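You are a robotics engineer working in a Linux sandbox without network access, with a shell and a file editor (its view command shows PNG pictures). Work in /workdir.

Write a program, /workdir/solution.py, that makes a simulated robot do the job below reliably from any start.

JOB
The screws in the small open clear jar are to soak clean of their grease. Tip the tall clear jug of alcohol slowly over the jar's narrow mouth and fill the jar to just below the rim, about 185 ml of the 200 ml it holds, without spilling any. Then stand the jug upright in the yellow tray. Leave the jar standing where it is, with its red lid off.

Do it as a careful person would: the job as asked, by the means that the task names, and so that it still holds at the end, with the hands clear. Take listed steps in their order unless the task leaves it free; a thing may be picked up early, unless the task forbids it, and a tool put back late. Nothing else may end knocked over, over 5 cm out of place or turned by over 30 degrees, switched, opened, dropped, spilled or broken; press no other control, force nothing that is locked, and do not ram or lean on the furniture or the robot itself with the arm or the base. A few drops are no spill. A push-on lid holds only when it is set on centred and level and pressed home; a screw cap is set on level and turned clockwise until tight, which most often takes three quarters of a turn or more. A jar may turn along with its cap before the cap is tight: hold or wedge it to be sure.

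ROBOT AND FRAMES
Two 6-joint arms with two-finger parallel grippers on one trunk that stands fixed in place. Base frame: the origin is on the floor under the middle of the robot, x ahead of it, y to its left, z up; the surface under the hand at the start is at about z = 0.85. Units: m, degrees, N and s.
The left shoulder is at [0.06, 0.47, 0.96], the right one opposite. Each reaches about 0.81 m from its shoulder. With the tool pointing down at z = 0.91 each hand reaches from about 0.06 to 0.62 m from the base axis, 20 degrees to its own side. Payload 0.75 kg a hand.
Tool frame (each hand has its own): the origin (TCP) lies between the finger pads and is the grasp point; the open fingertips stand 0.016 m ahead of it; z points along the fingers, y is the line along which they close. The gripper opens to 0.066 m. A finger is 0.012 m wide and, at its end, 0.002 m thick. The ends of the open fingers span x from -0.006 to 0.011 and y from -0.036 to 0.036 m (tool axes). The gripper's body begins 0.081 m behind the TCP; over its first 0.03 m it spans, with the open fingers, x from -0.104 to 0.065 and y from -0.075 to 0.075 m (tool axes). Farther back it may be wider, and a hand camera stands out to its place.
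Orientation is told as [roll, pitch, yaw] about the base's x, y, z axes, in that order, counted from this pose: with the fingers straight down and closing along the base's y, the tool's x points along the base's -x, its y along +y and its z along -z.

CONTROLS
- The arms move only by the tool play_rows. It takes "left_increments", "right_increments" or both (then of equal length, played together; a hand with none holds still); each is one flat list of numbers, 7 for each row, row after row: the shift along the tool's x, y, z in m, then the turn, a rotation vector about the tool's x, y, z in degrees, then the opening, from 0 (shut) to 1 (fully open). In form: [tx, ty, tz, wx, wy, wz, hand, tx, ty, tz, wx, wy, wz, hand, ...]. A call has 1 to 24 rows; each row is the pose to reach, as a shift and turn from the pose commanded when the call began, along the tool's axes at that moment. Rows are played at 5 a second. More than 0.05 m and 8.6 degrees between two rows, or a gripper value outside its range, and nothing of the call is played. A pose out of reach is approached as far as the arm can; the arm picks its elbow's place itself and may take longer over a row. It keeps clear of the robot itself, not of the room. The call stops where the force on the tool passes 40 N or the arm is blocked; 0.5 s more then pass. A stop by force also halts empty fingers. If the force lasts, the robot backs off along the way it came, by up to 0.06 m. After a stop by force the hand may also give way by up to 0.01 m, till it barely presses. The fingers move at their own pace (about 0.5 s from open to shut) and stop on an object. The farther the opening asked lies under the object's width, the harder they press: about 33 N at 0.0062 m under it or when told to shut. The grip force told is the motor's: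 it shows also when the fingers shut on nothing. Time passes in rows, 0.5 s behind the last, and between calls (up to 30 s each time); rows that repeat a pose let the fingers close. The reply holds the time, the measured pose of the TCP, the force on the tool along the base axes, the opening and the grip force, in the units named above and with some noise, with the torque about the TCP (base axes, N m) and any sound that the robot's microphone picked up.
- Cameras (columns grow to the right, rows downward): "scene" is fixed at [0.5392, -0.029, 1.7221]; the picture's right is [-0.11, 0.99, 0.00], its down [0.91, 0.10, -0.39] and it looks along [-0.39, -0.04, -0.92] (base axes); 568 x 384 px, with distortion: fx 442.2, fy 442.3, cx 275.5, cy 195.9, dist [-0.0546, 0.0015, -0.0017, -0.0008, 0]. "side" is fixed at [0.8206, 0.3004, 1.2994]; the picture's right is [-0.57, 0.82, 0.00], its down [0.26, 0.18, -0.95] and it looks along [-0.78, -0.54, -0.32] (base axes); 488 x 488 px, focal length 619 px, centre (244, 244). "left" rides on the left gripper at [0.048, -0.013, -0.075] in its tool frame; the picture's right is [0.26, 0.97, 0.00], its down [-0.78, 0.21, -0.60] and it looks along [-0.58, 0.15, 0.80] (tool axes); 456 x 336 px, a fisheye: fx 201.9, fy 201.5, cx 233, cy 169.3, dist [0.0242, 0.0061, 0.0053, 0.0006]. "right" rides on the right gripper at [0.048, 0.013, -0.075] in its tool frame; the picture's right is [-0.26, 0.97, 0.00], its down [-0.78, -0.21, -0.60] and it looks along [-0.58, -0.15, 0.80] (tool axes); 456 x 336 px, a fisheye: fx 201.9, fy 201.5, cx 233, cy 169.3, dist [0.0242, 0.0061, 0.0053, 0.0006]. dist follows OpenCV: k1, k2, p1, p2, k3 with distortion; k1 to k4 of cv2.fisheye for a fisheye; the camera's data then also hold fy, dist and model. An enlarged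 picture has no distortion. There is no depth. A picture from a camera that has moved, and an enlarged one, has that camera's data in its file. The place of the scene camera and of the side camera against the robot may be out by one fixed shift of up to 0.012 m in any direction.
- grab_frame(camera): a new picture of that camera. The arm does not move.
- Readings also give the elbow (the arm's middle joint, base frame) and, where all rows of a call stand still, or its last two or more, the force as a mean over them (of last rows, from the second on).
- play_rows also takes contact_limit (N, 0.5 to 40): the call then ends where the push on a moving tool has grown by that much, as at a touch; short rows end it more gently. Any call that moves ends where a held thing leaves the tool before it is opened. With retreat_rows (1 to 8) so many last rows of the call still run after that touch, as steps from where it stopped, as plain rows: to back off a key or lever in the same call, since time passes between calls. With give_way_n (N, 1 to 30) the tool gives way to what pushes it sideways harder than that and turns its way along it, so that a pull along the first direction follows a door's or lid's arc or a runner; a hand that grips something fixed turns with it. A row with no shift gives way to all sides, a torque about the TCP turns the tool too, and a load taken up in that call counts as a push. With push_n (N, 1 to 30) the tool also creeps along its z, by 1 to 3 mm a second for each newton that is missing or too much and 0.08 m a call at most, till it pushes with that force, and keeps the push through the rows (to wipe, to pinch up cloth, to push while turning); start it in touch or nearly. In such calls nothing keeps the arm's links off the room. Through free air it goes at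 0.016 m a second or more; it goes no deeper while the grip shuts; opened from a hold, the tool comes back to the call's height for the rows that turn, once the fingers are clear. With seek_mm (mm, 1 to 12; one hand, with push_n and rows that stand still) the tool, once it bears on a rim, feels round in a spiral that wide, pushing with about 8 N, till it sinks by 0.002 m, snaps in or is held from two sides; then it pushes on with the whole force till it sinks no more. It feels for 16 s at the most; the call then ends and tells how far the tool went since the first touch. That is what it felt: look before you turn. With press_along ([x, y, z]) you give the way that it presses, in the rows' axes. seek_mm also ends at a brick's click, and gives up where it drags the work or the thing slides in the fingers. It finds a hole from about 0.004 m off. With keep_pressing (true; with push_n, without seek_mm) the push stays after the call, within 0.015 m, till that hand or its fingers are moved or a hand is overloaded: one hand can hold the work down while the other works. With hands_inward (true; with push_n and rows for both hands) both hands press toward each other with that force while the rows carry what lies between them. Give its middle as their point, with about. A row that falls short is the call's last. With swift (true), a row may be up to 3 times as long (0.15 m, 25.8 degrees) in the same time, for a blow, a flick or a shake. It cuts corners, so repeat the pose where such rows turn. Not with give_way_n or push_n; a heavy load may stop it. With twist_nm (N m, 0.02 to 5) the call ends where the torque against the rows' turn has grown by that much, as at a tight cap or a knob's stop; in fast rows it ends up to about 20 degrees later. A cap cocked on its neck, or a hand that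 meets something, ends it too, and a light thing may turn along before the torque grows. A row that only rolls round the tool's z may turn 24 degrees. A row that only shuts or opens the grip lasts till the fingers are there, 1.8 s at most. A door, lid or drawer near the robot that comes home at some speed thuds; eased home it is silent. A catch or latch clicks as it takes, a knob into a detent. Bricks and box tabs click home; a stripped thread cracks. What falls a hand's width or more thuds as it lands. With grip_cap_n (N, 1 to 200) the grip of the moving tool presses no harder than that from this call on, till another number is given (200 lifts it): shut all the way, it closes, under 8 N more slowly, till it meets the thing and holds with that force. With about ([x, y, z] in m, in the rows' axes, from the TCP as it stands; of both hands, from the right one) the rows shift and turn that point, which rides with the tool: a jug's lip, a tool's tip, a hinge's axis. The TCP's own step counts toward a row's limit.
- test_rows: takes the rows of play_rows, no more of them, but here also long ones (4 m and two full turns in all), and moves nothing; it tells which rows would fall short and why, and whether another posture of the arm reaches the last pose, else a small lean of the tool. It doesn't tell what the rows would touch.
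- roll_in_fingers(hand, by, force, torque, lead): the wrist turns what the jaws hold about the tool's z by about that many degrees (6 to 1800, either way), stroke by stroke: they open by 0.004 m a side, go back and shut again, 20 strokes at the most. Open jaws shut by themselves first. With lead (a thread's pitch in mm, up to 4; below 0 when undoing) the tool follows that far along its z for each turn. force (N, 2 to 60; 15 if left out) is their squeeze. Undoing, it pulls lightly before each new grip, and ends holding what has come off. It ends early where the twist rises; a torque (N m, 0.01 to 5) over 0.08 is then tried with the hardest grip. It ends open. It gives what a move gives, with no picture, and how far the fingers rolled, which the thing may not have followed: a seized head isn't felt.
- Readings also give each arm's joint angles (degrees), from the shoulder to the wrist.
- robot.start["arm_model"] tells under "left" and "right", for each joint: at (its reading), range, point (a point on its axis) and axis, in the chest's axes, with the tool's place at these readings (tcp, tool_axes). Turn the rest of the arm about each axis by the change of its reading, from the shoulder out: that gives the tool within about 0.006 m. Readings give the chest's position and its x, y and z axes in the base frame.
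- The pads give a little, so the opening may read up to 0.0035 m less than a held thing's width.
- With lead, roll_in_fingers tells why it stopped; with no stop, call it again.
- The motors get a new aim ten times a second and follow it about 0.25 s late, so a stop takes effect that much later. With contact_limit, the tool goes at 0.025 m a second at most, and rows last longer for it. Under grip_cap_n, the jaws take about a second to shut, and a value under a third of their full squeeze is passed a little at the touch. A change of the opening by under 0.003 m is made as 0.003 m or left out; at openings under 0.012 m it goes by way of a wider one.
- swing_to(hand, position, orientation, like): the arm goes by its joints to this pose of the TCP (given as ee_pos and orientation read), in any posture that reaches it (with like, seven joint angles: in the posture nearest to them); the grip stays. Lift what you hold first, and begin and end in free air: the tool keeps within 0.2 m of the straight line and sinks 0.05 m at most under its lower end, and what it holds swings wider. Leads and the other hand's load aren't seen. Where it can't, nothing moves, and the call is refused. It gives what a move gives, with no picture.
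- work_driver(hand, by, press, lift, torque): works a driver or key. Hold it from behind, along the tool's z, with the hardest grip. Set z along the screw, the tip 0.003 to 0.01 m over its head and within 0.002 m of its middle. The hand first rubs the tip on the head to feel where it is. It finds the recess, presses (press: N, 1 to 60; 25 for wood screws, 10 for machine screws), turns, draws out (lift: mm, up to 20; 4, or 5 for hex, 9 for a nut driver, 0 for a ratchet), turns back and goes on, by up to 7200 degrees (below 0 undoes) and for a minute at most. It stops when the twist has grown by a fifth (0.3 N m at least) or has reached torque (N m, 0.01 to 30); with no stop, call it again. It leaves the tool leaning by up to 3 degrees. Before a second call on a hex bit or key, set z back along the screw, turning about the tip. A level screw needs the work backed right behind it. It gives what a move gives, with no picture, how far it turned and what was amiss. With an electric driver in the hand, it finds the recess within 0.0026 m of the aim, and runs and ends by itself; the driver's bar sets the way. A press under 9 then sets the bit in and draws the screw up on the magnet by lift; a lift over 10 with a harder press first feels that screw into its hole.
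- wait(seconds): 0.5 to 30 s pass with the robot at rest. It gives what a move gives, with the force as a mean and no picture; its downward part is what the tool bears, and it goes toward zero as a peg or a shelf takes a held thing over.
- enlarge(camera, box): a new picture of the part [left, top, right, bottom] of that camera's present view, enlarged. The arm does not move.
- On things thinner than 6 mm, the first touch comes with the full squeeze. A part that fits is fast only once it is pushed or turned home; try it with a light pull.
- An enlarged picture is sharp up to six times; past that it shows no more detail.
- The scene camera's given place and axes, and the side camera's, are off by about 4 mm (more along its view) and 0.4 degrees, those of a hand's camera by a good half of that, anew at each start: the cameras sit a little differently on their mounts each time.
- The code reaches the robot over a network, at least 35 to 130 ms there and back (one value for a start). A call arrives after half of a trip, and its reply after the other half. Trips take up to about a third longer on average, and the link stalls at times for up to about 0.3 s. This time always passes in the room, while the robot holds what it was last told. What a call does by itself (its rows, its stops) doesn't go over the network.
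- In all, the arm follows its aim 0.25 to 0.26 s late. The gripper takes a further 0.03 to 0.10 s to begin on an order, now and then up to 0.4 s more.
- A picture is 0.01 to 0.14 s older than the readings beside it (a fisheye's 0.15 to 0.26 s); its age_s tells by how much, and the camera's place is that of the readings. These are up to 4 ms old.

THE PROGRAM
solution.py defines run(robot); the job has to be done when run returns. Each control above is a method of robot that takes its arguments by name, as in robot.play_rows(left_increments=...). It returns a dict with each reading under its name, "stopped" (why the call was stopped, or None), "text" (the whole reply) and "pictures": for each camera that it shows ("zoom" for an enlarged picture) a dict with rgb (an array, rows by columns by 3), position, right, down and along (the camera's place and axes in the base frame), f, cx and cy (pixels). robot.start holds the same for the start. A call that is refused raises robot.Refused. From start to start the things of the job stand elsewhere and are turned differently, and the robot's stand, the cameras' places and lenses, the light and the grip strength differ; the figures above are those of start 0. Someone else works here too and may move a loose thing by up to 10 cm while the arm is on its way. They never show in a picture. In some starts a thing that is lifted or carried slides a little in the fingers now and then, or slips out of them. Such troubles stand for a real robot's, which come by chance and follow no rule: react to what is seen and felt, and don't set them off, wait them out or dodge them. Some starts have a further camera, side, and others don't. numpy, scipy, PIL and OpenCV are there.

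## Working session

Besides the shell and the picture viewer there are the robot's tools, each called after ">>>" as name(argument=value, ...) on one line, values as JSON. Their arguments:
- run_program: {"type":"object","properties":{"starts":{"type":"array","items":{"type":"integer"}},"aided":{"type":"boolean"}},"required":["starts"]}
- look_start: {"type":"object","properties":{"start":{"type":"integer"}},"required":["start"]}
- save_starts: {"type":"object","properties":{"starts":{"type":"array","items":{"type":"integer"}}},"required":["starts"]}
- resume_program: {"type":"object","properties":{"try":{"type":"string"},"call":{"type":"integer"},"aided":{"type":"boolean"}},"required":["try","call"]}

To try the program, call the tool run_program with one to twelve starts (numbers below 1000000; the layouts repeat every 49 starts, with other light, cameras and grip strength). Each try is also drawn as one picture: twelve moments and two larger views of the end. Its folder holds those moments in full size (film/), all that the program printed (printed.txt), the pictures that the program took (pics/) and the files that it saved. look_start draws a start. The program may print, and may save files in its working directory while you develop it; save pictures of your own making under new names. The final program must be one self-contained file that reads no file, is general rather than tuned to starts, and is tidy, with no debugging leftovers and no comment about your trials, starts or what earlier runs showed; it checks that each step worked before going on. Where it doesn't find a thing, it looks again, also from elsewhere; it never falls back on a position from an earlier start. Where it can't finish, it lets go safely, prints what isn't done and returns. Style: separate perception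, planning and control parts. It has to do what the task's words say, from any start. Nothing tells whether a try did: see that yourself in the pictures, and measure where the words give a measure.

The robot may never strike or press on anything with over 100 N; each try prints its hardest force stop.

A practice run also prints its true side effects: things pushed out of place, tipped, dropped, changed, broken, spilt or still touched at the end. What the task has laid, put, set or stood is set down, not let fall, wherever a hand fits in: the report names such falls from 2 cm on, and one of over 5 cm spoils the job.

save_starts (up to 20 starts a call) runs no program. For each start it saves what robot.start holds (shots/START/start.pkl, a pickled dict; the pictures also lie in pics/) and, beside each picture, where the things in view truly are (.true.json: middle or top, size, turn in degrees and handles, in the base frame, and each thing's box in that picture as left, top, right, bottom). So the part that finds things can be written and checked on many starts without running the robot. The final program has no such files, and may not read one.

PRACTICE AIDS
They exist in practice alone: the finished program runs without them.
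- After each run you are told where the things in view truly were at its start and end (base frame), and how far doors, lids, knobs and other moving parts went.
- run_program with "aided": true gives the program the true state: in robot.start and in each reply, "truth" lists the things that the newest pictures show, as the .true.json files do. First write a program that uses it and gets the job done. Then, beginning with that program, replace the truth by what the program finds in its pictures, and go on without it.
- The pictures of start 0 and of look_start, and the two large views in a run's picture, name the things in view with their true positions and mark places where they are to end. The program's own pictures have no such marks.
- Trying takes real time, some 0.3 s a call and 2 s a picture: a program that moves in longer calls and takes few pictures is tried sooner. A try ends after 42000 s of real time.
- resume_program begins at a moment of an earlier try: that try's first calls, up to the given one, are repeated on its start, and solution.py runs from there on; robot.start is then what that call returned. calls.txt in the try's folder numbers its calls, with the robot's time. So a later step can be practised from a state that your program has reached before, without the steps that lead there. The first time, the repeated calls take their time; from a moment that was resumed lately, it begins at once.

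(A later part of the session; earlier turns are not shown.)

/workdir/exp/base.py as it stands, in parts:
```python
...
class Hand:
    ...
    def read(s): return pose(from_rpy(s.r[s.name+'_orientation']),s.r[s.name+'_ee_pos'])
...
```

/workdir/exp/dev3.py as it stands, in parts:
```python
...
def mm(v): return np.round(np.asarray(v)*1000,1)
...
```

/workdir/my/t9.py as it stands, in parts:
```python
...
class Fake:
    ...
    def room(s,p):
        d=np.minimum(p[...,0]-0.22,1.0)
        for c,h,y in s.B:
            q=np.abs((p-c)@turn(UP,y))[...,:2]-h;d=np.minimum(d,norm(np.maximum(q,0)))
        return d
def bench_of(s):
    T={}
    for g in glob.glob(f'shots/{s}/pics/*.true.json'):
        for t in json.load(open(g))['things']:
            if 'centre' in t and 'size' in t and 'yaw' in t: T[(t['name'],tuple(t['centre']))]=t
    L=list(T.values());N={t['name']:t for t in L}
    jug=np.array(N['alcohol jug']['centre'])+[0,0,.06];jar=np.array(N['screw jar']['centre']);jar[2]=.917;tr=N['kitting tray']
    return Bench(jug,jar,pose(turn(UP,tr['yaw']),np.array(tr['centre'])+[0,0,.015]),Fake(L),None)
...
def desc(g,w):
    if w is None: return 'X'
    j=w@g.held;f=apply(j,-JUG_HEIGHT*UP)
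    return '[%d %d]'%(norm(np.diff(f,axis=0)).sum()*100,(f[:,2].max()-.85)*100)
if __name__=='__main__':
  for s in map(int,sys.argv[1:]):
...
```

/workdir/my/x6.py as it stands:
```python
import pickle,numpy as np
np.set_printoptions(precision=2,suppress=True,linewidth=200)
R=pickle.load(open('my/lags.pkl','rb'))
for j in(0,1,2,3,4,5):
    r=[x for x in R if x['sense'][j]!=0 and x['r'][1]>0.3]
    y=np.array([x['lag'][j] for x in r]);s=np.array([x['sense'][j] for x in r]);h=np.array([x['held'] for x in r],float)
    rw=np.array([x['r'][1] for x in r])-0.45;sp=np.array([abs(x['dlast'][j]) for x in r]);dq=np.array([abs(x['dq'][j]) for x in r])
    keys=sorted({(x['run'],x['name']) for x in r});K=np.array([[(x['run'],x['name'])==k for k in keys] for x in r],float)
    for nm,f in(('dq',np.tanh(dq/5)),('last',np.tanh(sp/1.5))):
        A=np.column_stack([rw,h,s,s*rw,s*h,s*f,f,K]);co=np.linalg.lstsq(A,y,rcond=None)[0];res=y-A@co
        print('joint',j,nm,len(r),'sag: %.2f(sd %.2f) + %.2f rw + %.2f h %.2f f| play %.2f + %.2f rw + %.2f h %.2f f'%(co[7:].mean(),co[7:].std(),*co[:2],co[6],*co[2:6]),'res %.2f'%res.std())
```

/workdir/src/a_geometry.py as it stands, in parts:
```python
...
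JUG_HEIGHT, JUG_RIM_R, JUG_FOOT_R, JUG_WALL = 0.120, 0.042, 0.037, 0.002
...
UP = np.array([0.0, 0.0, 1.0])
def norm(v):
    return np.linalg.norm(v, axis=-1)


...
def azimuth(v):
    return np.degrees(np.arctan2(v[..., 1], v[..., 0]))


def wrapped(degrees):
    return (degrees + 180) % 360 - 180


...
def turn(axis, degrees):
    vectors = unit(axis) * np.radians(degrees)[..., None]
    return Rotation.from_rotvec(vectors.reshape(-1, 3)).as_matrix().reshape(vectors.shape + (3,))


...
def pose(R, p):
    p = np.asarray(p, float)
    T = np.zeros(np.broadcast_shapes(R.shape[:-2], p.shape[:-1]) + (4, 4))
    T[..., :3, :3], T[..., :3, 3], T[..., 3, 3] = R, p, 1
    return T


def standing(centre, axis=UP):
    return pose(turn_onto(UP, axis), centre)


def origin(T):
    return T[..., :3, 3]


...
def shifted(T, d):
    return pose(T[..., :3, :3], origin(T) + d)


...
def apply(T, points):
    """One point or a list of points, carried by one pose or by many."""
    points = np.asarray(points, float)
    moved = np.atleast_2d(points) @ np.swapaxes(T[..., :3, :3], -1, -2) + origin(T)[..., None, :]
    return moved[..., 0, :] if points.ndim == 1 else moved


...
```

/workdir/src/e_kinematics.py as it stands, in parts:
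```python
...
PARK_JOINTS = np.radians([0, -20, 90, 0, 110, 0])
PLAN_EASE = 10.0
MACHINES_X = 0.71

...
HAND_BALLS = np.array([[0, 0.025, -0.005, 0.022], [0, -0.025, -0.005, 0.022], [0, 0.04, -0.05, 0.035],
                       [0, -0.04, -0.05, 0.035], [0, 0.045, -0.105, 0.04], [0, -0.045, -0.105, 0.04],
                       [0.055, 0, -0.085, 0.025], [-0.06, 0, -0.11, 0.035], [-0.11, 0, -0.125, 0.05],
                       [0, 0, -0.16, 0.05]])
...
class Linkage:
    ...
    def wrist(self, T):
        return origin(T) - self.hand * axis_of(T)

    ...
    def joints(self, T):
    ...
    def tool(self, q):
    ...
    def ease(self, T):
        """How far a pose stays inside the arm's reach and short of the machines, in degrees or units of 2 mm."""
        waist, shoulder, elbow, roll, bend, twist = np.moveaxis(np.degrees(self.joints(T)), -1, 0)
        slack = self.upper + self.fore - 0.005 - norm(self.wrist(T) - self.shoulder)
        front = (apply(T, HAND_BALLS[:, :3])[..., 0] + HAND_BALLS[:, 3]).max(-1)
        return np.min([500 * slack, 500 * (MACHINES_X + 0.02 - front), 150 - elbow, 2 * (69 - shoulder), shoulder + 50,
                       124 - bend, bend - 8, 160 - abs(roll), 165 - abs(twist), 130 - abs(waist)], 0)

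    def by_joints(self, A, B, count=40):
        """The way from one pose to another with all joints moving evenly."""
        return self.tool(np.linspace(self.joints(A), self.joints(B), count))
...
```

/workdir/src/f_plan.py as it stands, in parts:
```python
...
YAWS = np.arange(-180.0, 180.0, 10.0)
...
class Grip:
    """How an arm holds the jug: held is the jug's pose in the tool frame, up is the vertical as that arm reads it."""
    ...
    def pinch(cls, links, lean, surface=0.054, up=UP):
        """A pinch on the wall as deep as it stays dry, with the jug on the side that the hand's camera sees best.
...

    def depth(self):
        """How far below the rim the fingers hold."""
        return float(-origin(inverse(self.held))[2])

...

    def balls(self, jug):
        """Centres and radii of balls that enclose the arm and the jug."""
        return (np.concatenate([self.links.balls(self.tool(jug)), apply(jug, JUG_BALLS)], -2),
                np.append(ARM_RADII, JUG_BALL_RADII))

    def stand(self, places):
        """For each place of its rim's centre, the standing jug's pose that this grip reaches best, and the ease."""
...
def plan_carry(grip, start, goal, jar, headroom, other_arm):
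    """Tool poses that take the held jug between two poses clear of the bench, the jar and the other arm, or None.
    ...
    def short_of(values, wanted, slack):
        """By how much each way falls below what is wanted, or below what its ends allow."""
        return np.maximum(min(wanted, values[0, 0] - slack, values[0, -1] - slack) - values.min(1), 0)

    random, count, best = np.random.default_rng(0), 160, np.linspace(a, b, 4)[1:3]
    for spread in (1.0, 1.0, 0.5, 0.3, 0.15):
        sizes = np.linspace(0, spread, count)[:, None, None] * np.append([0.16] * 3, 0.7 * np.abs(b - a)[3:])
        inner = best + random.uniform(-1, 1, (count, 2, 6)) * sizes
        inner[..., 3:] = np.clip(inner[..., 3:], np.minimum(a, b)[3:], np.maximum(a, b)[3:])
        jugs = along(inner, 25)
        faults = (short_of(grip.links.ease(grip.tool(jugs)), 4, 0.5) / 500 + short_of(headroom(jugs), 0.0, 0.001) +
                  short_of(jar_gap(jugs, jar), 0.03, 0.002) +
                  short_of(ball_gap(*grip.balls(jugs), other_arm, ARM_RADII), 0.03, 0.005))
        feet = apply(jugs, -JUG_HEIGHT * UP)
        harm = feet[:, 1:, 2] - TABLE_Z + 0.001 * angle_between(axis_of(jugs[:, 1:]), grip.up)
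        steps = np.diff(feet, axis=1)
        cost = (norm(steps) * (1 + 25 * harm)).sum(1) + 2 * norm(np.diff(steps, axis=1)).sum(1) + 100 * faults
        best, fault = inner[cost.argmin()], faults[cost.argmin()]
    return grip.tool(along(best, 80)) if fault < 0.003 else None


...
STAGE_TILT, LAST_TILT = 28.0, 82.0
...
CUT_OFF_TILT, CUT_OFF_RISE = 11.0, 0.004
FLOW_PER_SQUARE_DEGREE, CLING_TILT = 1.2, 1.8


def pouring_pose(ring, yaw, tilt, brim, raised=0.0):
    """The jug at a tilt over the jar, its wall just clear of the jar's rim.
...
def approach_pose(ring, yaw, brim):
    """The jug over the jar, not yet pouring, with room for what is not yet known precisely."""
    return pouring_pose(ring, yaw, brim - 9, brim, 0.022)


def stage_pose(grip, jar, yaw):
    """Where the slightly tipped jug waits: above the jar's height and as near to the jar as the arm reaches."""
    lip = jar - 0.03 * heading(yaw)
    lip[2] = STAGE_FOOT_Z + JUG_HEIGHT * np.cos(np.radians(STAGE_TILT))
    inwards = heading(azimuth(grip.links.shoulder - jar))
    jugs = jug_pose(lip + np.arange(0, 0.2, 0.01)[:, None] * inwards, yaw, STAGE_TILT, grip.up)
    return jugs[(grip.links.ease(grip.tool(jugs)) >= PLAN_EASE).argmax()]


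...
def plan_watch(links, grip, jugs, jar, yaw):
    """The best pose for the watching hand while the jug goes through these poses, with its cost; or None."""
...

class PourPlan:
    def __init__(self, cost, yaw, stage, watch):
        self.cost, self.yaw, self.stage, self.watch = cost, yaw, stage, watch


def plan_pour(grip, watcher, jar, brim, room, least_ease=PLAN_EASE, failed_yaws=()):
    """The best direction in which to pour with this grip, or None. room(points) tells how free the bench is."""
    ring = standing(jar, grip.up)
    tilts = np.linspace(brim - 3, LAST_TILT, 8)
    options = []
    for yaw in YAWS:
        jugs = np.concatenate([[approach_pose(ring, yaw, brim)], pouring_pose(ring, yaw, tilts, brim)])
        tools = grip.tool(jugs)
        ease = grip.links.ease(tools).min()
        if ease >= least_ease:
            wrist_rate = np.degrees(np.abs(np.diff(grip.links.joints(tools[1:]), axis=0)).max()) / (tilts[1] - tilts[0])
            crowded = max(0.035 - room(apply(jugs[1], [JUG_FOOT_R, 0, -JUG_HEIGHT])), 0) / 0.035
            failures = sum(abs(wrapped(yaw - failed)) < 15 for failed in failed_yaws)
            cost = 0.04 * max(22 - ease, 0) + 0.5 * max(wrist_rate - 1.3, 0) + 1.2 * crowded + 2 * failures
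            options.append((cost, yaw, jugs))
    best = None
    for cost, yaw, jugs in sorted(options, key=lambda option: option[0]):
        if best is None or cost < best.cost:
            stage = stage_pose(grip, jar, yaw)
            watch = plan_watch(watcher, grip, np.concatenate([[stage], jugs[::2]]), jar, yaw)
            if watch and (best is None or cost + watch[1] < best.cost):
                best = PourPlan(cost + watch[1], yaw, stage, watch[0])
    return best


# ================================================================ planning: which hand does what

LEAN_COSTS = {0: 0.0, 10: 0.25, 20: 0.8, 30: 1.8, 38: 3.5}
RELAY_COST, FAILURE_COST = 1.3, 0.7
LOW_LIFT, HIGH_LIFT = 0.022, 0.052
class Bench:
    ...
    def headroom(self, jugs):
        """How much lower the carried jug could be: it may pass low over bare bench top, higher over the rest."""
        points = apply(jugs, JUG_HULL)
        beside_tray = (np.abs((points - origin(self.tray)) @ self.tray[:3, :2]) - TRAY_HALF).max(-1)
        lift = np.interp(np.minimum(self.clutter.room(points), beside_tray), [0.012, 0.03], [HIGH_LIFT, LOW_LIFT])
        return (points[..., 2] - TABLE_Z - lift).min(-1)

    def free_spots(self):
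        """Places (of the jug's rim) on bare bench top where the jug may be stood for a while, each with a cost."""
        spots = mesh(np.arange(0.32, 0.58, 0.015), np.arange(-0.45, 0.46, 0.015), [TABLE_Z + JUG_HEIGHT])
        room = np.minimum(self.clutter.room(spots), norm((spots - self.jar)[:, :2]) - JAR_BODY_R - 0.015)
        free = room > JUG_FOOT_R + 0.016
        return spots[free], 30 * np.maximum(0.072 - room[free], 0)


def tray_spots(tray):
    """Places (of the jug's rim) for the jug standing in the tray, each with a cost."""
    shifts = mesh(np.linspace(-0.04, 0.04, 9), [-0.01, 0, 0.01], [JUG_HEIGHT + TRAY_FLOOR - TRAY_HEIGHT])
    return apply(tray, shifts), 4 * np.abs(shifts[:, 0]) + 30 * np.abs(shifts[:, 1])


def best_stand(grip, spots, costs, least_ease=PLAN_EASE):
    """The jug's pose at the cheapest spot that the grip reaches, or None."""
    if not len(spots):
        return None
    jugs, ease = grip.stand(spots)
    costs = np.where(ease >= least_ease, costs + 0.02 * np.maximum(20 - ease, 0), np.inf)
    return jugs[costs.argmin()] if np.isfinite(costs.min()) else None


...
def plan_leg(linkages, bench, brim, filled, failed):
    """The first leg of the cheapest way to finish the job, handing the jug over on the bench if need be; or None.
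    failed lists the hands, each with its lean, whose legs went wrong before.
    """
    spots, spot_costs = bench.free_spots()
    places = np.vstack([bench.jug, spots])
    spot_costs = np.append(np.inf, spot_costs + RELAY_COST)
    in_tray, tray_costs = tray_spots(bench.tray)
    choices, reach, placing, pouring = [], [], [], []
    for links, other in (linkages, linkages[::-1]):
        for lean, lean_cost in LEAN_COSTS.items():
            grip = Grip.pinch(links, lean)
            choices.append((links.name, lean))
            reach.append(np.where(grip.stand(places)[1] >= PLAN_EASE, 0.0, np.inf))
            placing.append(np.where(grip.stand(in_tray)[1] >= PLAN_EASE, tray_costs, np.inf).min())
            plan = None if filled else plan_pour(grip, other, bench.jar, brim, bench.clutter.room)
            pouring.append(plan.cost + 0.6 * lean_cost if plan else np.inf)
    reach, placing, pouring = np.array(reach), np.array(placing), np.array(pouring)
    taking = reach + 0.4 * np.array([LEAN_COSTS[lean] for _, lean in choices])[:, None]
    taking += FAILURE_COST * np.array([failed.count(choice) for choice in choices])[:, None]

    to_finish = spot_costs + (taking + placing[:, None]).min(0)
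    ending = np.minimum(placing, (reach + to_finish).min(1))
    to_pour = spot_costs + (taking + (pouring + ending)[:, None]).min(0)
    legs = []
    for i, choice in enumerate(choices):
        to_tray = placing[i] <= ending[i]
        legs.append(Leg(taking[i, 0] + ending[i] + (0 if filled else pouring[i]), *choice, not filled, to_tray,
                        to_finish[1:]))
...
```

```bash
cd /workdir; time python my/x3.py; python my/x6.py
```

```text
0.30590882628652605 0.2998945981507503 0.19972185659060954 [[-175.0, 175.0], [-104.0, 70.0], [0.0, 0.0], [2.0, 178.0], [-175.0, 175.0], [-105.0, 126.0], [-175.0, 175.0]]
 1 0.50  0.02 d 0.631 l  | L0 p0  0 18 | L0 p40 32 35 | L10 p0 26 30 | L10 p40 45 49 | L20 p0 38 40 | L20 p40 56 59 | L30 p0 49 50
27 0.53 -0.05 d 0.629 r  | L0 p0  0 19 | L0 p40 35 36 | L10 p0 27 31 | L10 p40 46 50 | L20 p0 39 41 | L20 p40 57 60 | L30 p0 49 51
21 0.49 -0.01 d 0.627 r  | L0 p0  0 22 | L0 p40 36 37 | L10 p0 28 32 | L10 p40 47 51 | L20 p0 40 42 | L20 p40 57 60 | L30 p0 50 51
 2 0.46  0.00 d 0.613 l  | L0 p0 26 32 | L0 p40 44 44 | L10 p0 37 40 | L10 p40 53 57 | L20 p0 47 49 | L20 p40 63 65 | L30 p0 56 57
16 0.45  0.01 d 0.603 l  | L0 p0 33 38 | L0 p40 50 50 | L10 p0 42 45 | L10 p40 57 60 | L20 p0 51 53 | L20 p40 66 69 | L30 p0 60 61
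11 0.48  0.05 d 0.597 l  | L0 p0 37 41 | L0 p40 52 52 | L10 p0 45 48 | L10 p40 59 62 | L20 p0 54 55 | L20 p40 68 70 | L30 p0 62 63
15 0.47 -0.04 d 0.595 r  | L0 p0 38 43 | L0 p40 53 53 | L10 p0 46 49 | L10 p40 60 63 | L20 p0 55 56 | L20 p40 69 71 | L30 p0 63 64
24 0.46  0.04 d 0.590 l  | L0 p0 41 45 | L0 p40 55 55 | L10 p0 48 51 | L10 p40 62 65 | L20 p0 56 58 | L20 p40 70 73 | L30 p0 64 65
29 0.45  0.03 d 0.588 l  | L0 p0 42 46 | L0 p40 56 56 | L10 p0 50 52 | L10 p40 62 66 | L20 p0 57 59 | L20 p40 71 73 | L30 p0 65 66
13 0.44 -0.03 d 0.579 r  | L0 p0 46 50 | L0 p40 59 59 | L10 p0 53 55 | L10 p40 65 69 | L20 p0 59 62 | L20 p40 74 76 | L30 p0 67 69
32 0.46  0.06 d 0.573 l  | L0 p0 48 52 | L0 p40 61 61 | L10 p0 54 57 | L10 p40 67 70 | L20 p0 61 64 | L20 p40 75 78 | L30 p0 69 70
37 0.47  0.07 d 0.570 l  | L0 p0 50 53 | L0 p40 62 63 | L10 p0 55 59 | L10 p40 68 71 | L20 p0 62 65 | L20 p40 76 79 | L30 p0 70 72
25 0.44  0.04 d 0.568 l  | L0 p0 51 54 | L0 p40 63 64 | L10 p0 56 59 | L10 p40 69 72 | L20 p0 63 66 | L20 p40 77 79 | L30 p0 70 72
 7 0.55  0.18 d 0.566 l  | L0 p0 52 55 | L0 p40 64 65 | L10 p0 57 60 | L10 p40 69 72 | L20 p0 64 66 | L20 p40 77 80 | L30 p0 71 73
20 0.40  0.01 d 0.566 l  | L0 p0 52 55 | L0 p40 64 65 | L10 p0 57 60 | L10 p40 70 73 | L20 p0 64 66 | L20 p40 78 80 | L30 p0 71 73
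14 0.47  0.08 d 0.565 l  | L0 p0 52 55 | L0 p40 64 65 | L10 p0 57 60 | L10 p40 70 73 | L20 p0 64 66 | L20 p40 78 80 | L30 p0 71 73
[np.float64(0.63), np.float64(0.63), np.float64(0.63), np.float64(0.61), np.float64(0.6), np.float64(0.6), np.float64(0.59), np.float64(0.59), np.float64(0.59), np.float64(0.58), np.float64(0.57), np.float64(0.57), np.float64(0.57), np.float64(0.57), np.float64(0.57), np.float64(0.57), np.float64(0.55), np.float64(0.55), np.float64(0.55), np.float64(0.55), np.float64(0.54), np.float64(0.54), np.float64(0.54), np.float64(0.54), np.float64(0.53), np.float64(0.53), np.float64(0.53), np.float64(0.53), np.float64(0.52), np.float64(0.52), np.float64(0.52), np.float64(0.52), np.float64(0.51), np.float64(0.51), np.float64(0.49), np.float64(0.49), np.float64(0.49), np.float64(0.47), np.float64(0.47)]
joint 0 dq 728 sag: 0.08(sd 0.22) + 0.39 rw + -0.00 h -0.05 f| play 0.15 + -0.02 rw + -0.02 h 0.03 f res 0.14
joint 0 last 728 sag: 0.04(sd 0.22) + 0.39 rw + -0.00 h -0.01 f| play 0.09 + -0.04 rw + -0.00 h 0.12 f res 0.14
joint 1 dq 867 sag: -0.87(sd 0.25) + -4.78 rw + -0.36 h 0.03 f| play 1.15 + 1.69 rw + 0.08 h -0.08 f res 0.20
joint 1 last 867 sag: -0.84(sd 0.25) + -5.01 rw + -0.36 h -0.03 f| play 1.09 + 1.87 rw + 0.10 h 0.01 f res 0.20
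joint 2 dq 916 sag: 0.02(sd 0.16) + 1.66 rw + -0.10 h -0.01 f| play 0.42 + -0.52 rw + 0.07 h -0.00 f res 0.28
joint 2 last 916 sag: 0.12(sd 0.18) + 1.77 rw + -0.10 h -0.14 f| play 0.26 + -0.61 rw + 0.05 h 0.22 f res 0.28
joint 3 dq 776 sag: -0.20(sd 0.44) + 0.40 rw + 0.19 h 0.25 f| play 0.15 + 0.65 rw + 0.13 h 0.11 f res 0.27
joint 3 last 776 sag: -0.21(sd 0.42) + 0.26 rw + 0.25 h 0.22 f| play 0.07 + 0.54 rw + 0.15 h 0.22 f res 0.26
joint 4 dq 950 sag: -0.09(sd 0.15) + -0.63 rw + -0.06 h -0.10 f| play 0.24 + 0.46 rw + 0.02 h 0.02 f res 0.24
joint 4 last 950 sag: -0.13(sd 0.15) + -0.70 rw + -0.03 h -0.08 f| play 0.15 + 0.48 rw + 0.02 h 0.14 f res 0.24
joint 5 dq 865 sag: 0.09(sd 0.24) + 0.56 rw + -0.03 h -0.09 f| play 0.11 + 0.28 rw + 0.03 h 0.14 f res 0.24
joint 5 last 865 sag: 0.09(sd 0.23) + 0.64 rw + -0.06 h -0.08 f| play 0.09 + 0.24 rw + 0.03 h 0.17 f res 0.24
real	0m4.463s
user	0m4.576s
sys	0m0.040s
```

```bash
cd /workdir; for r in runs/009* runs/010* runs/011*; do echo -n "$r "; grep -A6 take_places $r/log.txt | grep -m1 measure | cut -c1-150; done
```

```text
runs/009_start0  45.4 #35 measure 2 exp [  8.3  -0.0  61.9  43.5] own [  6.3  -1.3  69.7  43.5] 0.40 obs [  5.7   0.6  69.0  42.0] 0.44 -> [  6.1  -1.0  68.8  42.7] g
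runs/009_start12  95.7 #69 measure 1 exp [  6.0   1.2  58.4  45.5] own [ 13.1  15.6  50.1  45.5] 0.18 obs [ 10.1  15.8  56.6  45.9] 0.38 -> [ 11.9   4.4  54.2  45.7] g
runs/009_start2 runs/009_start20  41.4 #35 measure 2 exp [  7.0   1.7  52.8  47.3] own [  4.9   0.8  56.5  47.3] 0.40 obs [  8.4  -3.2  55.2  46.0] 0.34 -> [  6.4   1.2  56.8  46.6] g
runs/009_start25 runs/009_start3 114.5 #78 measure 2 exp [  0.6   2.2  55.2  43.3] own [ -1.1  -2.0  62.5  43.4] 0.57 obs [ -2.0  10.7  54.8  40.7] 0.38 -> [ -5.8  -1.0  59.8  42.0] g
runs/009_start4  37.3 #31 measure 1 exp [  6.4   1.2  55.0  46.3] own [ 10.0  -0.0  48.0  46.3] 0.17 obs [  8.8  -0.1  48.8  46.3] 0.50 -> [  8.1  -0.6  50.3  46.3] g
runs/009_start9  41.6 #35 measure 1 exp [  8.5  -0.7  56.1  43.7] own [  0.4 -12.1  67.2  43.7] 0.00 obs [  5.0   0.5  51.5  42.4] 0.47 -> [  5.8   0.1  52.4  43.0] g
runs/010_start102  25.1 #21 take_places SETBACK the right arm was stopped (stopped in row 6 (right hand): the held thing left the tool; the commanded pose is now the me
runs/010_start151  41.0 #34 measure 1 exp [  7.0  -0.7  54.7  46.7] obs [  5.9  -1.7  53.7  46.1] 0.46 -> [  6.1  -1.1  53.5  46.3] gap 19.7 true 46 votes -1.7 -0.5 -1.
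runs/010_start200  37.7 #34 measure 1 exp [  3.3  -0.4  52.4  47.1] obs [  1.7  -2.2  51.1  47.2] 0.38 -> [  2.1  -0.8  50.6  47.1] gap 20.9 true 47 votes -2.2 -0.5 -0.
runs/010_start249  38.0 #34 measure 1 exp [  6.3  -1.5  63.9  46.6] obs [  4.4  -4.2  60.0  46.4] 0.42 -> [  4.5  -4.0  60.0  46.5] gap 25.8 true 46 votes -4.2 - -3.7 (
runs/010_start298 runs/010_start347  38.2 #34 measure 1 exp [  0.9  -1.0  41.6  43.7] obs [  2.3  -6.2  41.2  44.4] 0.58 -> [  3.7  -0.5  39.4  44.2] gap 9.0 true 44 votes -6.2 -0.5 0.1 
runs/010_start396  39.7 #34 measure 1 exp [  5.0  -0.2  43.2  47.9] obs [  2.4  -0.9  41.4  48.5] 0.50 -> [  2.6  -0.2  41.2  48.4] gap 14.5 true 48 votes -0.9 - 0.5 (s
runs/010_start4  37.2 #34 measure 1 exp [  7.2   0.8  54.1  46.3] obs [  9.6  -1.8  48.7  46.2] 0.53 -> [  9.8  -0.9  48.4  46.2] gap 13.3 true 46 votes -1.8 -0.5 -0.
runs/010_start445  38.9 #34 measure 1 exp [  4.3   1.9  53.6  42.5] obs [  4.9  -2.0  52.8  42.5] 0.47 -> [  5.7   1.3  51.7  42.5] gap 14.7 true 42 votes -2.0 2.5 1.3 
runs/010_start494 runs/010_start53  39.2 #36 measure 1 exp [  3.4  -0.5  54.9  42.4] obs [  3.3   0.3  52.8  42.4] 0.44 -> [  3.0  -0.7  53.1  42.4] gap 17.5 true 43 votes 0.3 - -1.7 (s
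runs/010_start543  38.7 #34 measure 1 exp [  7.3   2.1  52.0  48.4] obs [  4.3  -2.0  47.5  48.5] 0.43 -> [  4.2  -2.3  47.6  48.4] gap 18.4 true 48 votes -2.0 - -2.6 (
runs/011_start0  44.0 #37 measure 1 exp [  4.3  -1.1  52.0  43.5] obs [  2.2  -3.2  56.1  43.8] -> [  1.6  -2.1  56.5  43.7] gap 22.3 hand -1.0 above - (0.23s)
runs/011_start1  90.7 #70 measure 1 exp [  3.7  -0.3  61.0  43.4] obs [  0.8   8.1  60.4  43.3] -> [  3.2   2.5  58.5  43.3] gap 22.1 hand 1.5 above 2.5 (0.23s)
runs/011_start102  41.0 #39 measure 1 exp [  1.3  -0.8  50.3  41.6] obs [ -3.4  -7.4  51.3  41.3] -> [ -2.2  -2.1  49.6  41.4] gap 17.9 hand -1.5 above -2.1 (0.24s)
runs/011_start12  94.2 #76 measure 1 exp [  3.3   1.3  54.6  44.5] obs [  8.2  13.4  52.0  45.0] -> [  8.2  13.5  52.0  44.9] gap 15.7 hand - above 13.6 (0.22s)
runs/011_start2  39.9 #37 measure 1 exp [  7.8   4.3  58.3  38.9] obs [ 16.0   5.9  54.5  38.4] -> [ 16.0   5.8  54.5  38.5] gap 4.7 hand - above 5.7 (0.21s)
runs/011_start20  39.3 #35 measure 1 exp [  3.2   0.3  50.2  47.5] obs [  6.0  -2.4  51.4  46.6] -> [  5.0   0.6  52.5  46.9] gap 20.2 hand - above 3.5 (0.21s)
runs/011_start21  44.7 #39 measure 1 exp [  3.4   1.3  48.1  48.0] obs [  2.0  -4.2  49.1  47.6] -> [  2.1  -3.8  48.9  47.7] gap 20.1 hand -2.0 above -3.8 (0.23s)
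runs/011_start25  44.5 #37 measure 1 exp [  3.6   2.5  51.8  44.1] obs [  0.5  -0.2  53.3  45.0] -> [ -0.2   0.9  53.8  44.7] gap 22.5 hand 3.5 above 0.9 (0.23s)
runs/011_start3  91.9 #72 measure 1 exp [  4.9   0.0  56.1  42.8] obs [  2.9  -3.3  63.3  41.8] -> [  2.9  -3.3  63.3  42.1] gap 24.4 hand -6.0 above -0.4 (0.20s)
runs/011_start4  38.2 #37 measure 1 exp [  1.4   2.9  46.7  45.7] obs [  3.8   2.1  40.3  45.3] -> [  3.6   1.0  40.6  45.4] gap 10.9 hand 1.0 above 0.2 (0.24s)
runs/011_start494  38.6 #35 measure 1 exp [  1.6   0.3  48.6  48.4] obs [  1.5  -1.0  45.1  48.7] -> [  2.1   2.0  44.2  48.6] gap 17.2 hand 2.0 above 2.1 (0.22s)
runs/011_start9  42.0 #39 measure 1 exp [  4.0  -3.2  52.3  44.1] obs [  0.4  -0.3  46.2  43.6] -> [  1.0  -3.5  45.1  43.7] gap 14.5 hand -9.5 above -3.5 (0.21s)
```

```bash
cd /workdir; python - <<'P'
import re
def sub(f,a,b,count=1):
    s=open(f).read();assert s.count(a)>=1,(f,a);assert count!=1 or s.count(a)==1,(f,a,s.count(a));open(f,'w').write(s.replace(a,b))
# --- ease by elbow angle
sub('src/e_kinematics.py','''        """How far a pose stays inside the arm's reach and short of the machines, in degrees or units of 2 mm."""
        waist, shoulder, elbow, roll, bend, twist = np.moveaxis(np.degrees(self.joints(T)), -1, 0)
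        slack = self.upper + self.fore - 0.005 - norm(self.wrist(T) - self.shoulder)
        front = (apply(T, HAND_BALLS[:, :3])[..., 0] + HAND_BALLS[:, 3]).max(-1)
        return np.min([500 * slack, 500 * (MACHINES_X + 0.02 - front), 150 - elbow, 2 * (69 - shoulder), shoulder + 50,
                       124 - bend, bend - 8, 160 - abs(roll), 165 - abs(twist), 130 - abs(waist)], 0)
''','''        """How far a pose stays inside the arm's reach and short of the machines, in degrees or units of 2 mm.

        An arm that is almost straight counts as out of reach: there its own friction reads as a large force.
        """
        waist, shoulder, elbow, roll, bend, twist = np.moveaxis(np.degrees(self.joints(T)), -1, 0)
        front = (apply(T, HAND_BALLS[:, :3])[..., 0] + HAND_BALLS[:, 3]).max(-1)
        return np.min([elbow - 26, 150 - elbow, 2 * (69 - shoulder), shoulder + 50, 124 - bend, bend - 8,
                       160 - abs(roll), 165 - abs(twist), 130 - abs(waist), 500 * (MACHINES_X + 0.02 - front)], 0)
''')
sub('src/e_kinematics.py','PLAN_EASE = 10.0\n','PLAN_EASE, LEAST_EASE = 10.0, 3.0\n')
f='src/f_plan.py'
sub(f,'''    def depth(self):
        """How far below the rim''','''    def skewed(self, skew):
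        """The same hold, with the lip this far round the rim from the point opposite the fingers."""
        opposite = azimuth(self.links.side * self.held[1, :3])
        return Grip(self.links, self.held @ pose(turn(UP, opposite + skew), np.zeros(3)), self.up)

    def depth(self):
        """How far below the rim''')
sub(f,'''    def balls(self, jug):
        """Centres and radii''','''    def ease(self, jug):
        return self.links.ease(self.tool(jug))

    def balls(self, jug):
        """Centres and radii''')
sub(f,'''        faults = (short_of(grip.links.ease(grip.tool(jugs)), 4, 0.5) / 500 + short_of(headroom(jugs), 0.0, 0.001) +
''','''        ease = grip.ease(jugs)
        faults = (short_of(ease, LEAST_EASE, 0.5) / 500 + short_of(headroom(jugs), 0.0, 0.001) +
''')
sub(f,'''        cost = (norm(steps) * (1 + 25 * harm)).sum(1) + 2 * norm(np.diff(steps, axis=1)).sum(1) + 100 * faults
''','''        cost = ((norm(steps) * (1 + 25 * harm)).sum(1) + 2 * norm(np.diff(steps, axis=1)).sum(1) +
                0.02 * short_of(ease, 2 * PLAN_EASE, 0.0) + 100 * faults)
''')
sub(f,'''    return pouring_pose(ring, yaw, brim - 9, brim, 0.022)
''','''    return pouring_pose(ring, yaw, brim - 7, brim, 0.022)
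''')
sub(f,'''    return jugs[(grip.links.ease(grip.tool(jugs)) >= PLAN_EASE).argmax()]
''','''    return jugs[np.minimum(grip.ease(jugs), PLAN_EASE + 4).argmax()]
''')
s=open(f).read()
a=s.index('class PourPlan:');b=s.index('# ================================================================ planning: which hand')
s=s[:a]+'''class PourPlan:
    def __init__(self, cost, yaw, skew, stage, watch):
        self.cost, self.yaw, self.skew, self.stage, self.watch = cost, yaw, skew, stage, watch


def plan_pour(grip, watcher, jar, brim, room, least_ease, failed_yaws=()):
    """The best direction in which to pour with this grip, or None. room(points) tells how free the bench is."""
    ring, tilts = standing(jar, grip.up), np.linspace(brim - 2, LAST_TILT, 8)
    jugs = np.array([[approach_pose(ring, yaw, brim), *pouring_pose(ring, yaw, tilts, brim)] for yaw in YAWS])
    costs = []
    for skew, skew_cost in SKEW_COSTS.items():
        tools = grip.skewed(skew).tool(jugs)
        ease = grip.links.ease(tools).min(1)
        joint_steps = np.degrees(np.abs(np.diff(grip.links.joints(tools[:, 1:]), axis=1))).max((1, 2))
        costs.append(np.where(ease >= least_ease, skew_cost + 0.06 * np.maximum(20 - ease, 0), np.inf) +
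                     0.25 * np.maximum(joint_steps / (tilts[1] - tilts[0]) - 1.3, 0) ** 2)
    crowded = np.maximum(1 - room(apply(jugs[:, 1], [JUG_FOOT_R, 0, -JUG_HEIGHT])) / 0.035, 0)
    failures = sum(np.abs(wrapped(YAWS - failed)) < 15 for failed in failed_yaws)
    skews, costs = np.array(list(SKEW_COSTS))[np.argmin(costs, 0)], np.min(costs, 0) + 1.2 * crowded + 2 * failures
    best = None
    for i in np.argsort(costs):
        if costs[i] < (best.cost if best else np.inf):
            skewed = grip.skewed(skews[i])
            stage = stage_pose(skewed, jar, YAWS[i])
            watch = plan_watch(watcher, skewed, np.array([stage, *jugs[i, ::2]]), jar, YAWS[i])
            if watch and (best is None or costs[i] + watch[1] < best.cost):
                best = PourPlan(costs[i] + watch[1], YAWS[i], skews[i], stage, watch[0])
    return best


'''+s[b:]
open(f,'w').write(s)
sub(f,'''FLOW_PER_SQUARE_DEGREE, CLING_TILT = 1.2, 1.8
''','''FLOW_PER_SQUARE_DEGREE, CLING_TILT = 1.2, 1.8
SKEW_COSTS = {0: 0.0, 20: 0.1, -20: 0.1, 35: 0.35, -35: 0.35, 50: 0.8, -50: 0.8}
''')
sub(f,'''LEAN_COSTS = {0: 0.0, 10: 0.25, 20: 0.8, 30: 1.8, 38: 3.5}
''','''TAKING_COSTS = {0: 0.0, 10: 0.1, 20: 0.3, 30: 0.7, 38: 1.4}
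POURING_COSTS = {0: 0.0, 10: 0.2, 20: 1.5}
''')
sub(f,'''def best_stand(grip, spots, costs, least_ease=PLAN_EASE):
    """The jug's pose at the cheapest spot that the grip reaches, or None."""
    if not len(spots):
        return None
    jugs, ease = grip.stand(spots)
    costs = np.where(ease >= least_ease, costs + 0.02 * np.maximum(20 - ease, 0), np.inf)
    return''','''def strain(ease):
    """What it costs to take or stand the jug with so little ease."""
    return np.where(ease >= LEAST_EASE, 0.02 * np.maximum(20 - ease, 0) + 0.4 * np.maximum(PLAN_EASE - ease, 0), np.inf)


def best_stand(grip, spots, costs):
    """The jug's pose at the cheapest spot that the grip reaches, or None."""
    if not len(spots):
        return None
    jugs, ease = grip.stand(spots)
    costs = costs + strain(ease)
    return''')
sub(f,'''        for lean, lean_cost in LEAN_COSTS.items():
            grip = Grip.pinch(links, lean)
            choices.append((links.name, lean))
            reach.append(np.where(grip.stand(places)[1] >= PLAN_EASE, 0.0, np.inf))
            placing.append(np.where(grip.stand(in_tray)[1] >= PLAN_EASE, tray_costs, np.inf).min())
            plan = None if filled else plan_pour(grip, other, bench.jar, brim, bench.clutter.room)
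            pouring.append(plan.cost + 0.6 * lean_cost if plan else np.inf)
    reach, placing, pouring = np.array(reach), np.array(placing), np.array(pouring)
    taking = reach + 0.4 * np.array([LEAN_COSTS[lean] for _, lean in choices])[:, None]
    taking += FAILURE_COST * np.array([failed.count(choice) for choice in choices])[:, None]
''','''        for lean in TAKING_COSTS:
            grip, plan = Grip.pinch(links, lean), None
            choices.append((links.name, lean))
            reach.append(strain(grip.stand(places)[1]))
            placing.append((tray_costs + strain(grip.stand(in_tray)[1])).min())
            if lean in POURING_COSTS and not filled:
                plan = plan_pour(grip, other, bench.jar, brim, bench.clutter.room, LEAST_EASE + 3)
            pouring.append(plan.cost + POURING_COSTS[lean] if plan else np.inf)
    reach, placing, pouring = np.array(reach), np.array(placing), np.array(pouring)
    taking = reach + np.array([[TAKING_COSTS[choice[1]] + FAILURE_COST * failed.count(choice)] for choice in choices])
''')
P
cat > my/t9.py.new <<'P'
P
python - <<'P'
s=open('/workdir/my/t9.py').read()
a=s.index("if __name__")
s=s[:a]+'''def elb(g,J): return int(np.degrees(g.links.joints(g.tool(J))[...,2]).min())
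if __name__=='__main__':
  for s in map(int,sys.argv[1:]):
    b=bench_of(s);filled=False;out=[];t0=time.time()
    hov=lambda j: shifted(j,-b.headroom(j)*UP)
    for k in range(4):
        leg=plan_leg(list(LK.values()),b,52,filled,[])
        if leg is None: out.append('NONE');break
        g=Grip.pinch(LK[leg.name],leg.lean);o=LK['left' if leg.name=='right' else 'right'];park=o.balls(o.tool(PARK_JOINTS))
        J,e=g.stand(b.jug);J=hov(J[0]);txt=f'{leg.name[0].upper()}{leg.lean} c{leg.cost:.1f} e{e[0]:.0f}'
        if leg.pours:
            P=plan_pour(g,o,b.jar,52,b.clutter.room,LEAST_EASE);filled=True
            T=g.tool(J);g=g.skewed(P.skew);J=T@g.held
            eye=apply(P.watch,o.camera)-b.jar
            w1=plan_carry(g,J,P.stage,b.jar,b.headroom,park);A=approach_pose(standing(b.jar),P.yaw,52)
            w2=plan_carry(g,P.stage,A,b.jar,b.headroom,o.balls(P.watch))
            w3=plan_carry(g,pouring_pose(standing(b.jar),P.yaw,68,70,0.004),P.stage,b.jar,b.headroom,o.balls(P.watch))
            tl=np.linspace(50,82,8);PJ=pouring_pose(standing(b.jar),P.yaw,tl,52);rate=np.degrees(np.abs(np.diff(g.links.joints(g.tool(PJ)),axis=0))).max()/(tl[1]-tl[0])
            txt+=f' pour c{P.cost:.1f} sk{P.skew} el{elb(g,A)}/{elb(g,PJ)} r{rate:.1f} eye {wrapped(azimuth(eye)-P.yaw):.0f}/{norm(eye):.2f} '+''.join(desc(g,w) for w in(w1,w2,w3));J=P.stage
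        G=best_stand(g,*tray_spots(b.tray)) if leg.to_tray else best_stand(g,b.free_spots()[0],leg.spot_costs)
        w=plan_carry(g,J,hov(G),b.jar,b.headroom,park)
        txt+=(' tray' if leg.to_tray else ' spot %.2f,%.2f'%(*origin(G)[:2],))+f' e{g.ease(G):.0f}'+desc(g,w)
        out.append(txt);b.jug=origin(G)
        if leg.to_tray: break
    print(s,' | '.join(out),'t %.1f'%(time.time()-t0),flush=True)
'''
open('/workdir/my/t9.py','w').write(s)
P
rm my/t9.py.new; (python my/t9.py $(seq 0 19) > my/o1.txt 2>&1 &  python my/t9.py $(seq 20 38) > my/o2.txt 2>&1; wait); cat my/o1.txt my/o2.txt
```

```text
0 R10 c0.7 e27 pour c0.4 sk-20 el44/49 r1.1 eye 100/0.27 [32 12][6 12][5 12] tray e50[21 12] t 2.3
1 R20 c3.5 e40 pour c1.6 sk-35 el40/48 r2.4 eye -115/0.31 [29 12][9 12][9 12] tray e30[10 12] t 2.0
2 R0 c1.5 e40 pour c1.5 sk50 el34/43 r1.4 eye -85/0.23 [14 12][19 12][20 12] tray e52[15 12] t 2.2
3 R20 c3.1 e40 spot 0.32,0.08 e22[30 5] | L10 c1.4 e42 pour c0.7 sk0 el56/64 r2.2 eye 100/0.35 [15 12][7 12][7 12] tray e21[20 12] t 3.3
4 R0 c0.4 e40 pour c0.4 sk35 el58/62 r1.0 eye -85/0.23 [10 12][16 12][16 12] tray e53[21 12] t 2.4
5 L0 c0.3 e25 pour c0.3 sk0 el70/77 r2.3 eye 100/0.23 [14 12][5 12][5 12] tray e36[26 12] t 2.2
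6 R0 c0.3 e44 pour c0.3 sk0 el62/69 r2.0 eye -100/0.27 [29 12][6 12][6 12] tray e42[27 12] t 2.3
7 L30 c3.1 e12 spot 0.32,0.36 e25[41 6] | L0 c0.9 e37 pour c0.9 sk0 el45/55 r2.7 eye 85/0.27 [32 12][11 12][11 12] tray e34[20 12] t 3.2
8 R20 c2.4 e35 spot 0.41,0.02 e24[9 2] | L0 c0.5 e10 pour c0.2 sk0 el66/73 r1.6 eye 100/0.27 [19 12][5 12][4 12] tray e43[22 12] t 3.4
9 R0 c0.4 e44 pour c0.4 sk0 el53/61 r1.9 eye -100/0.31 [35 12][8 12][8 12] tray e42[29 12] t 2.6
10 R20 c2.5 e42 spot 0.41,0.02 e24[20 2] | L0 c0.6 e10 pour c0.4 sk0 el50/58 r1.6 eye 100/0.31 [16 12][8 12][8 12] tray e36[17 12] t 3.5
11 R20 c4.0 e30 pour c2.2 sk-50 el39/46 r2.5 eye -115/0.31 [22 12][9 12][9 12] tray e44[19 12] t 2.1
12 L30 c2.2 e22 spot 0.32,0.41 e26[51 10] | L0 c0.2 e33 pour c0.2 sk0 el75/82 r2.2 eye 100/0.23 [41 12][4 12][3 12] tray e52[21 12] t 3.4
13 R0 c0.8 e25 pour c0.8 sk50 el47/53 r1.2 eye -85/0.23 [14 12][19 12][20 12] tray e54[13 12] t 2.4
14 R20 c4.8 e35 spot 0.43,-0.01 e30[28 2] | L20 c2.3 e11 spot 0.32,0.30 e29[42 8] | L0 c0.5 e43 pour c0.5 sk0 el43/53 r2.1 eye 100/0.27 [30 12][11 12][11 12] tray e34[19 12] t 4.2
15 R0 c1.1 e44 pour c1.1 sk50 el42/49 r1.2 eye -85/0.23 [18 12][20 12][19 12] tray e52[20 12] t 2.2
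16 R0 c1.6 e26 pour c1.5 sk50 el33/42 r1.3 eye -85/0.23 [11 12][20 12][20 12] tray e30[28 12] t 2.3
17 L30 c2.5 e15 spot 0.32,0.24 e28[34 9] | L0 c0.3 e47 pour c0.3 sk0 el60/68 r2.1 eye 100/0.27 [25 12][6 12][6 12] tray e36[12 12] t 3.3
18 R0 c0.4 e37 pour c0.4 sk35 el60/64 r1.0 eye -85/0.23 [14 12][15 12][15 12] tray e54[11 12] t 2.3
19 R0 c0.4 e44 pour c0.4 sk0 el50/58 r1.7 eye -100/0.31 [39 12][8 12][8 12] tray e53[23 12] t 2.4
20 R0 c0.9 e40 pour c0.9 sk50 el44/51 r1.3 eye -85/0.23 [11 12][20 12][20 12] tray e54[16 12] t 2.4
21 R10 c2.0 e30 pour c1.7 sk-35 el39/48 r2.5 eye -100/0.35 [26 12][11 12][11 12] tray e30[10 12] t 2.0
22 R0 c3.7 e35 spot 0.32,0.03 e26[35 7] | L0 c2.3 e26 pour c0.8 sk-35 el53/58 r1.1 eye 70/0.23 [31 12][19 12][18 12] spot 0.32,0.03 e36[30 12] | R0 c0.1 e15 tray e36[16 5] t 3.9
23 R20 c2.9 e39 spot 0.32,0.06 e28[33 6] | L10 c1.0 e38 pour c0.4 sk0 el50/53 r0.9 eye -115/0.27 [10 12][4 12][3 12] tray e24[13 12] t 3.4
24 R10 c2.7 e35 pour c2.4 sk-50 el32/42 r2.1 eye -115/0.31 [23 12][11 12][11 12] tray e50[23 12] t 2.2
25 R10 c2.4 e30 pour c2.1 sk-50 el40/49 r2.2 eye -115/0.35 [26 12][10 12][10 12] tray e35[13 12] t 2.3
26 R0 c0.4 e37 pour c0.4 sk0 el52/60 r1.6 eye -100/0.31 [25 12][8 12][8 12] tray e55[18 12] t 2.4
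27 R10 c1.9 e48 pour c1.6 sk-35 el37/46 r2.2 eye -100/0.35 [36 12][11 12][11 12] tray e52[19 12] t 2.2
28 R38 c4.2 e28 spot 0.46,0.05 e25[23 3] | L10 c1.0 e11 pour c0.5 sk0 el69/76 r2.4 eye 100/0.27 [12 12][5 12][4 12] tray e41[18 12] t 3.2
29 R10 c2.0 e44 pour c1.7 sk-35 el37/47 r2.2 eye -115/0.31 [27 12][11 12][11 12] tray e51[21 12] t 2.5
30 R10 c2.6 e26 pour c2.1 sk-50 el31/40 r1.5 eye 115/0.23 [33 12][10 12][10 12] tray e54[22 12] t 2.1
31 R0 c0.4 e35 pour c0.4 sk0 el46/55 r1.6 eye -100/0.31 [29 12][9 12][9 12] tray e56[20 12] t 2.3
32 R20 c4.0 e28 pour c2.2 sk-50 el40/48 r2.7 eye -115/0.31 [24 12][9 12][9 12] tray e41[21 12] t 2.3
33 R0 c0.8 e41 pour c0.8 sk50 el45/52 r1.2 eye -85/0.23 [16 12][20 12][20 12] tray e56[15 12] t 2.2
34 R20 c2.6 e38 spot 0.41,0.02 e24[21 3] | L0 c0.6 e10 pour c0.4 sk0 el70/77 r2.2 eye 100/0.27 [19 12][5 12][4 12] tray e37[16 12] t 3.5
35 R20 c3.7 e38 spot 0.41,0.00 e29[11 2] | L10 c1.8 e8 pour c0.5 sk-35 el52/57 r0.9 eye 70/0.23 [39 12][15 12][14 12] tray e39[33 12] t 3.4
36 R20 c2.4 e26 spot 0.41,0.02 e24[9 2] | L0 c0.6 e10 pour c0.3 sk0 el76/82 r1.8 eye 100/0.27 [18 12][4 12][3 12] tray e32[24 12] t 3.5
37 R20 c4.5 e37 pour c2.7 sk-50 el32/41 r2.6 eye -115/0.31 [24 12][11 12][11 12] tray e40[22 12] t 2.2
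38 R38 c3.7 e27 spot 0.46,0.06 e19[25 2] | L0 c0.5 e13 pour c0.3 sk0 el58/67 r2.1 eye 85/0.27 [17 12][7 12][7 12] tray e34[23 12] t 3.3
```

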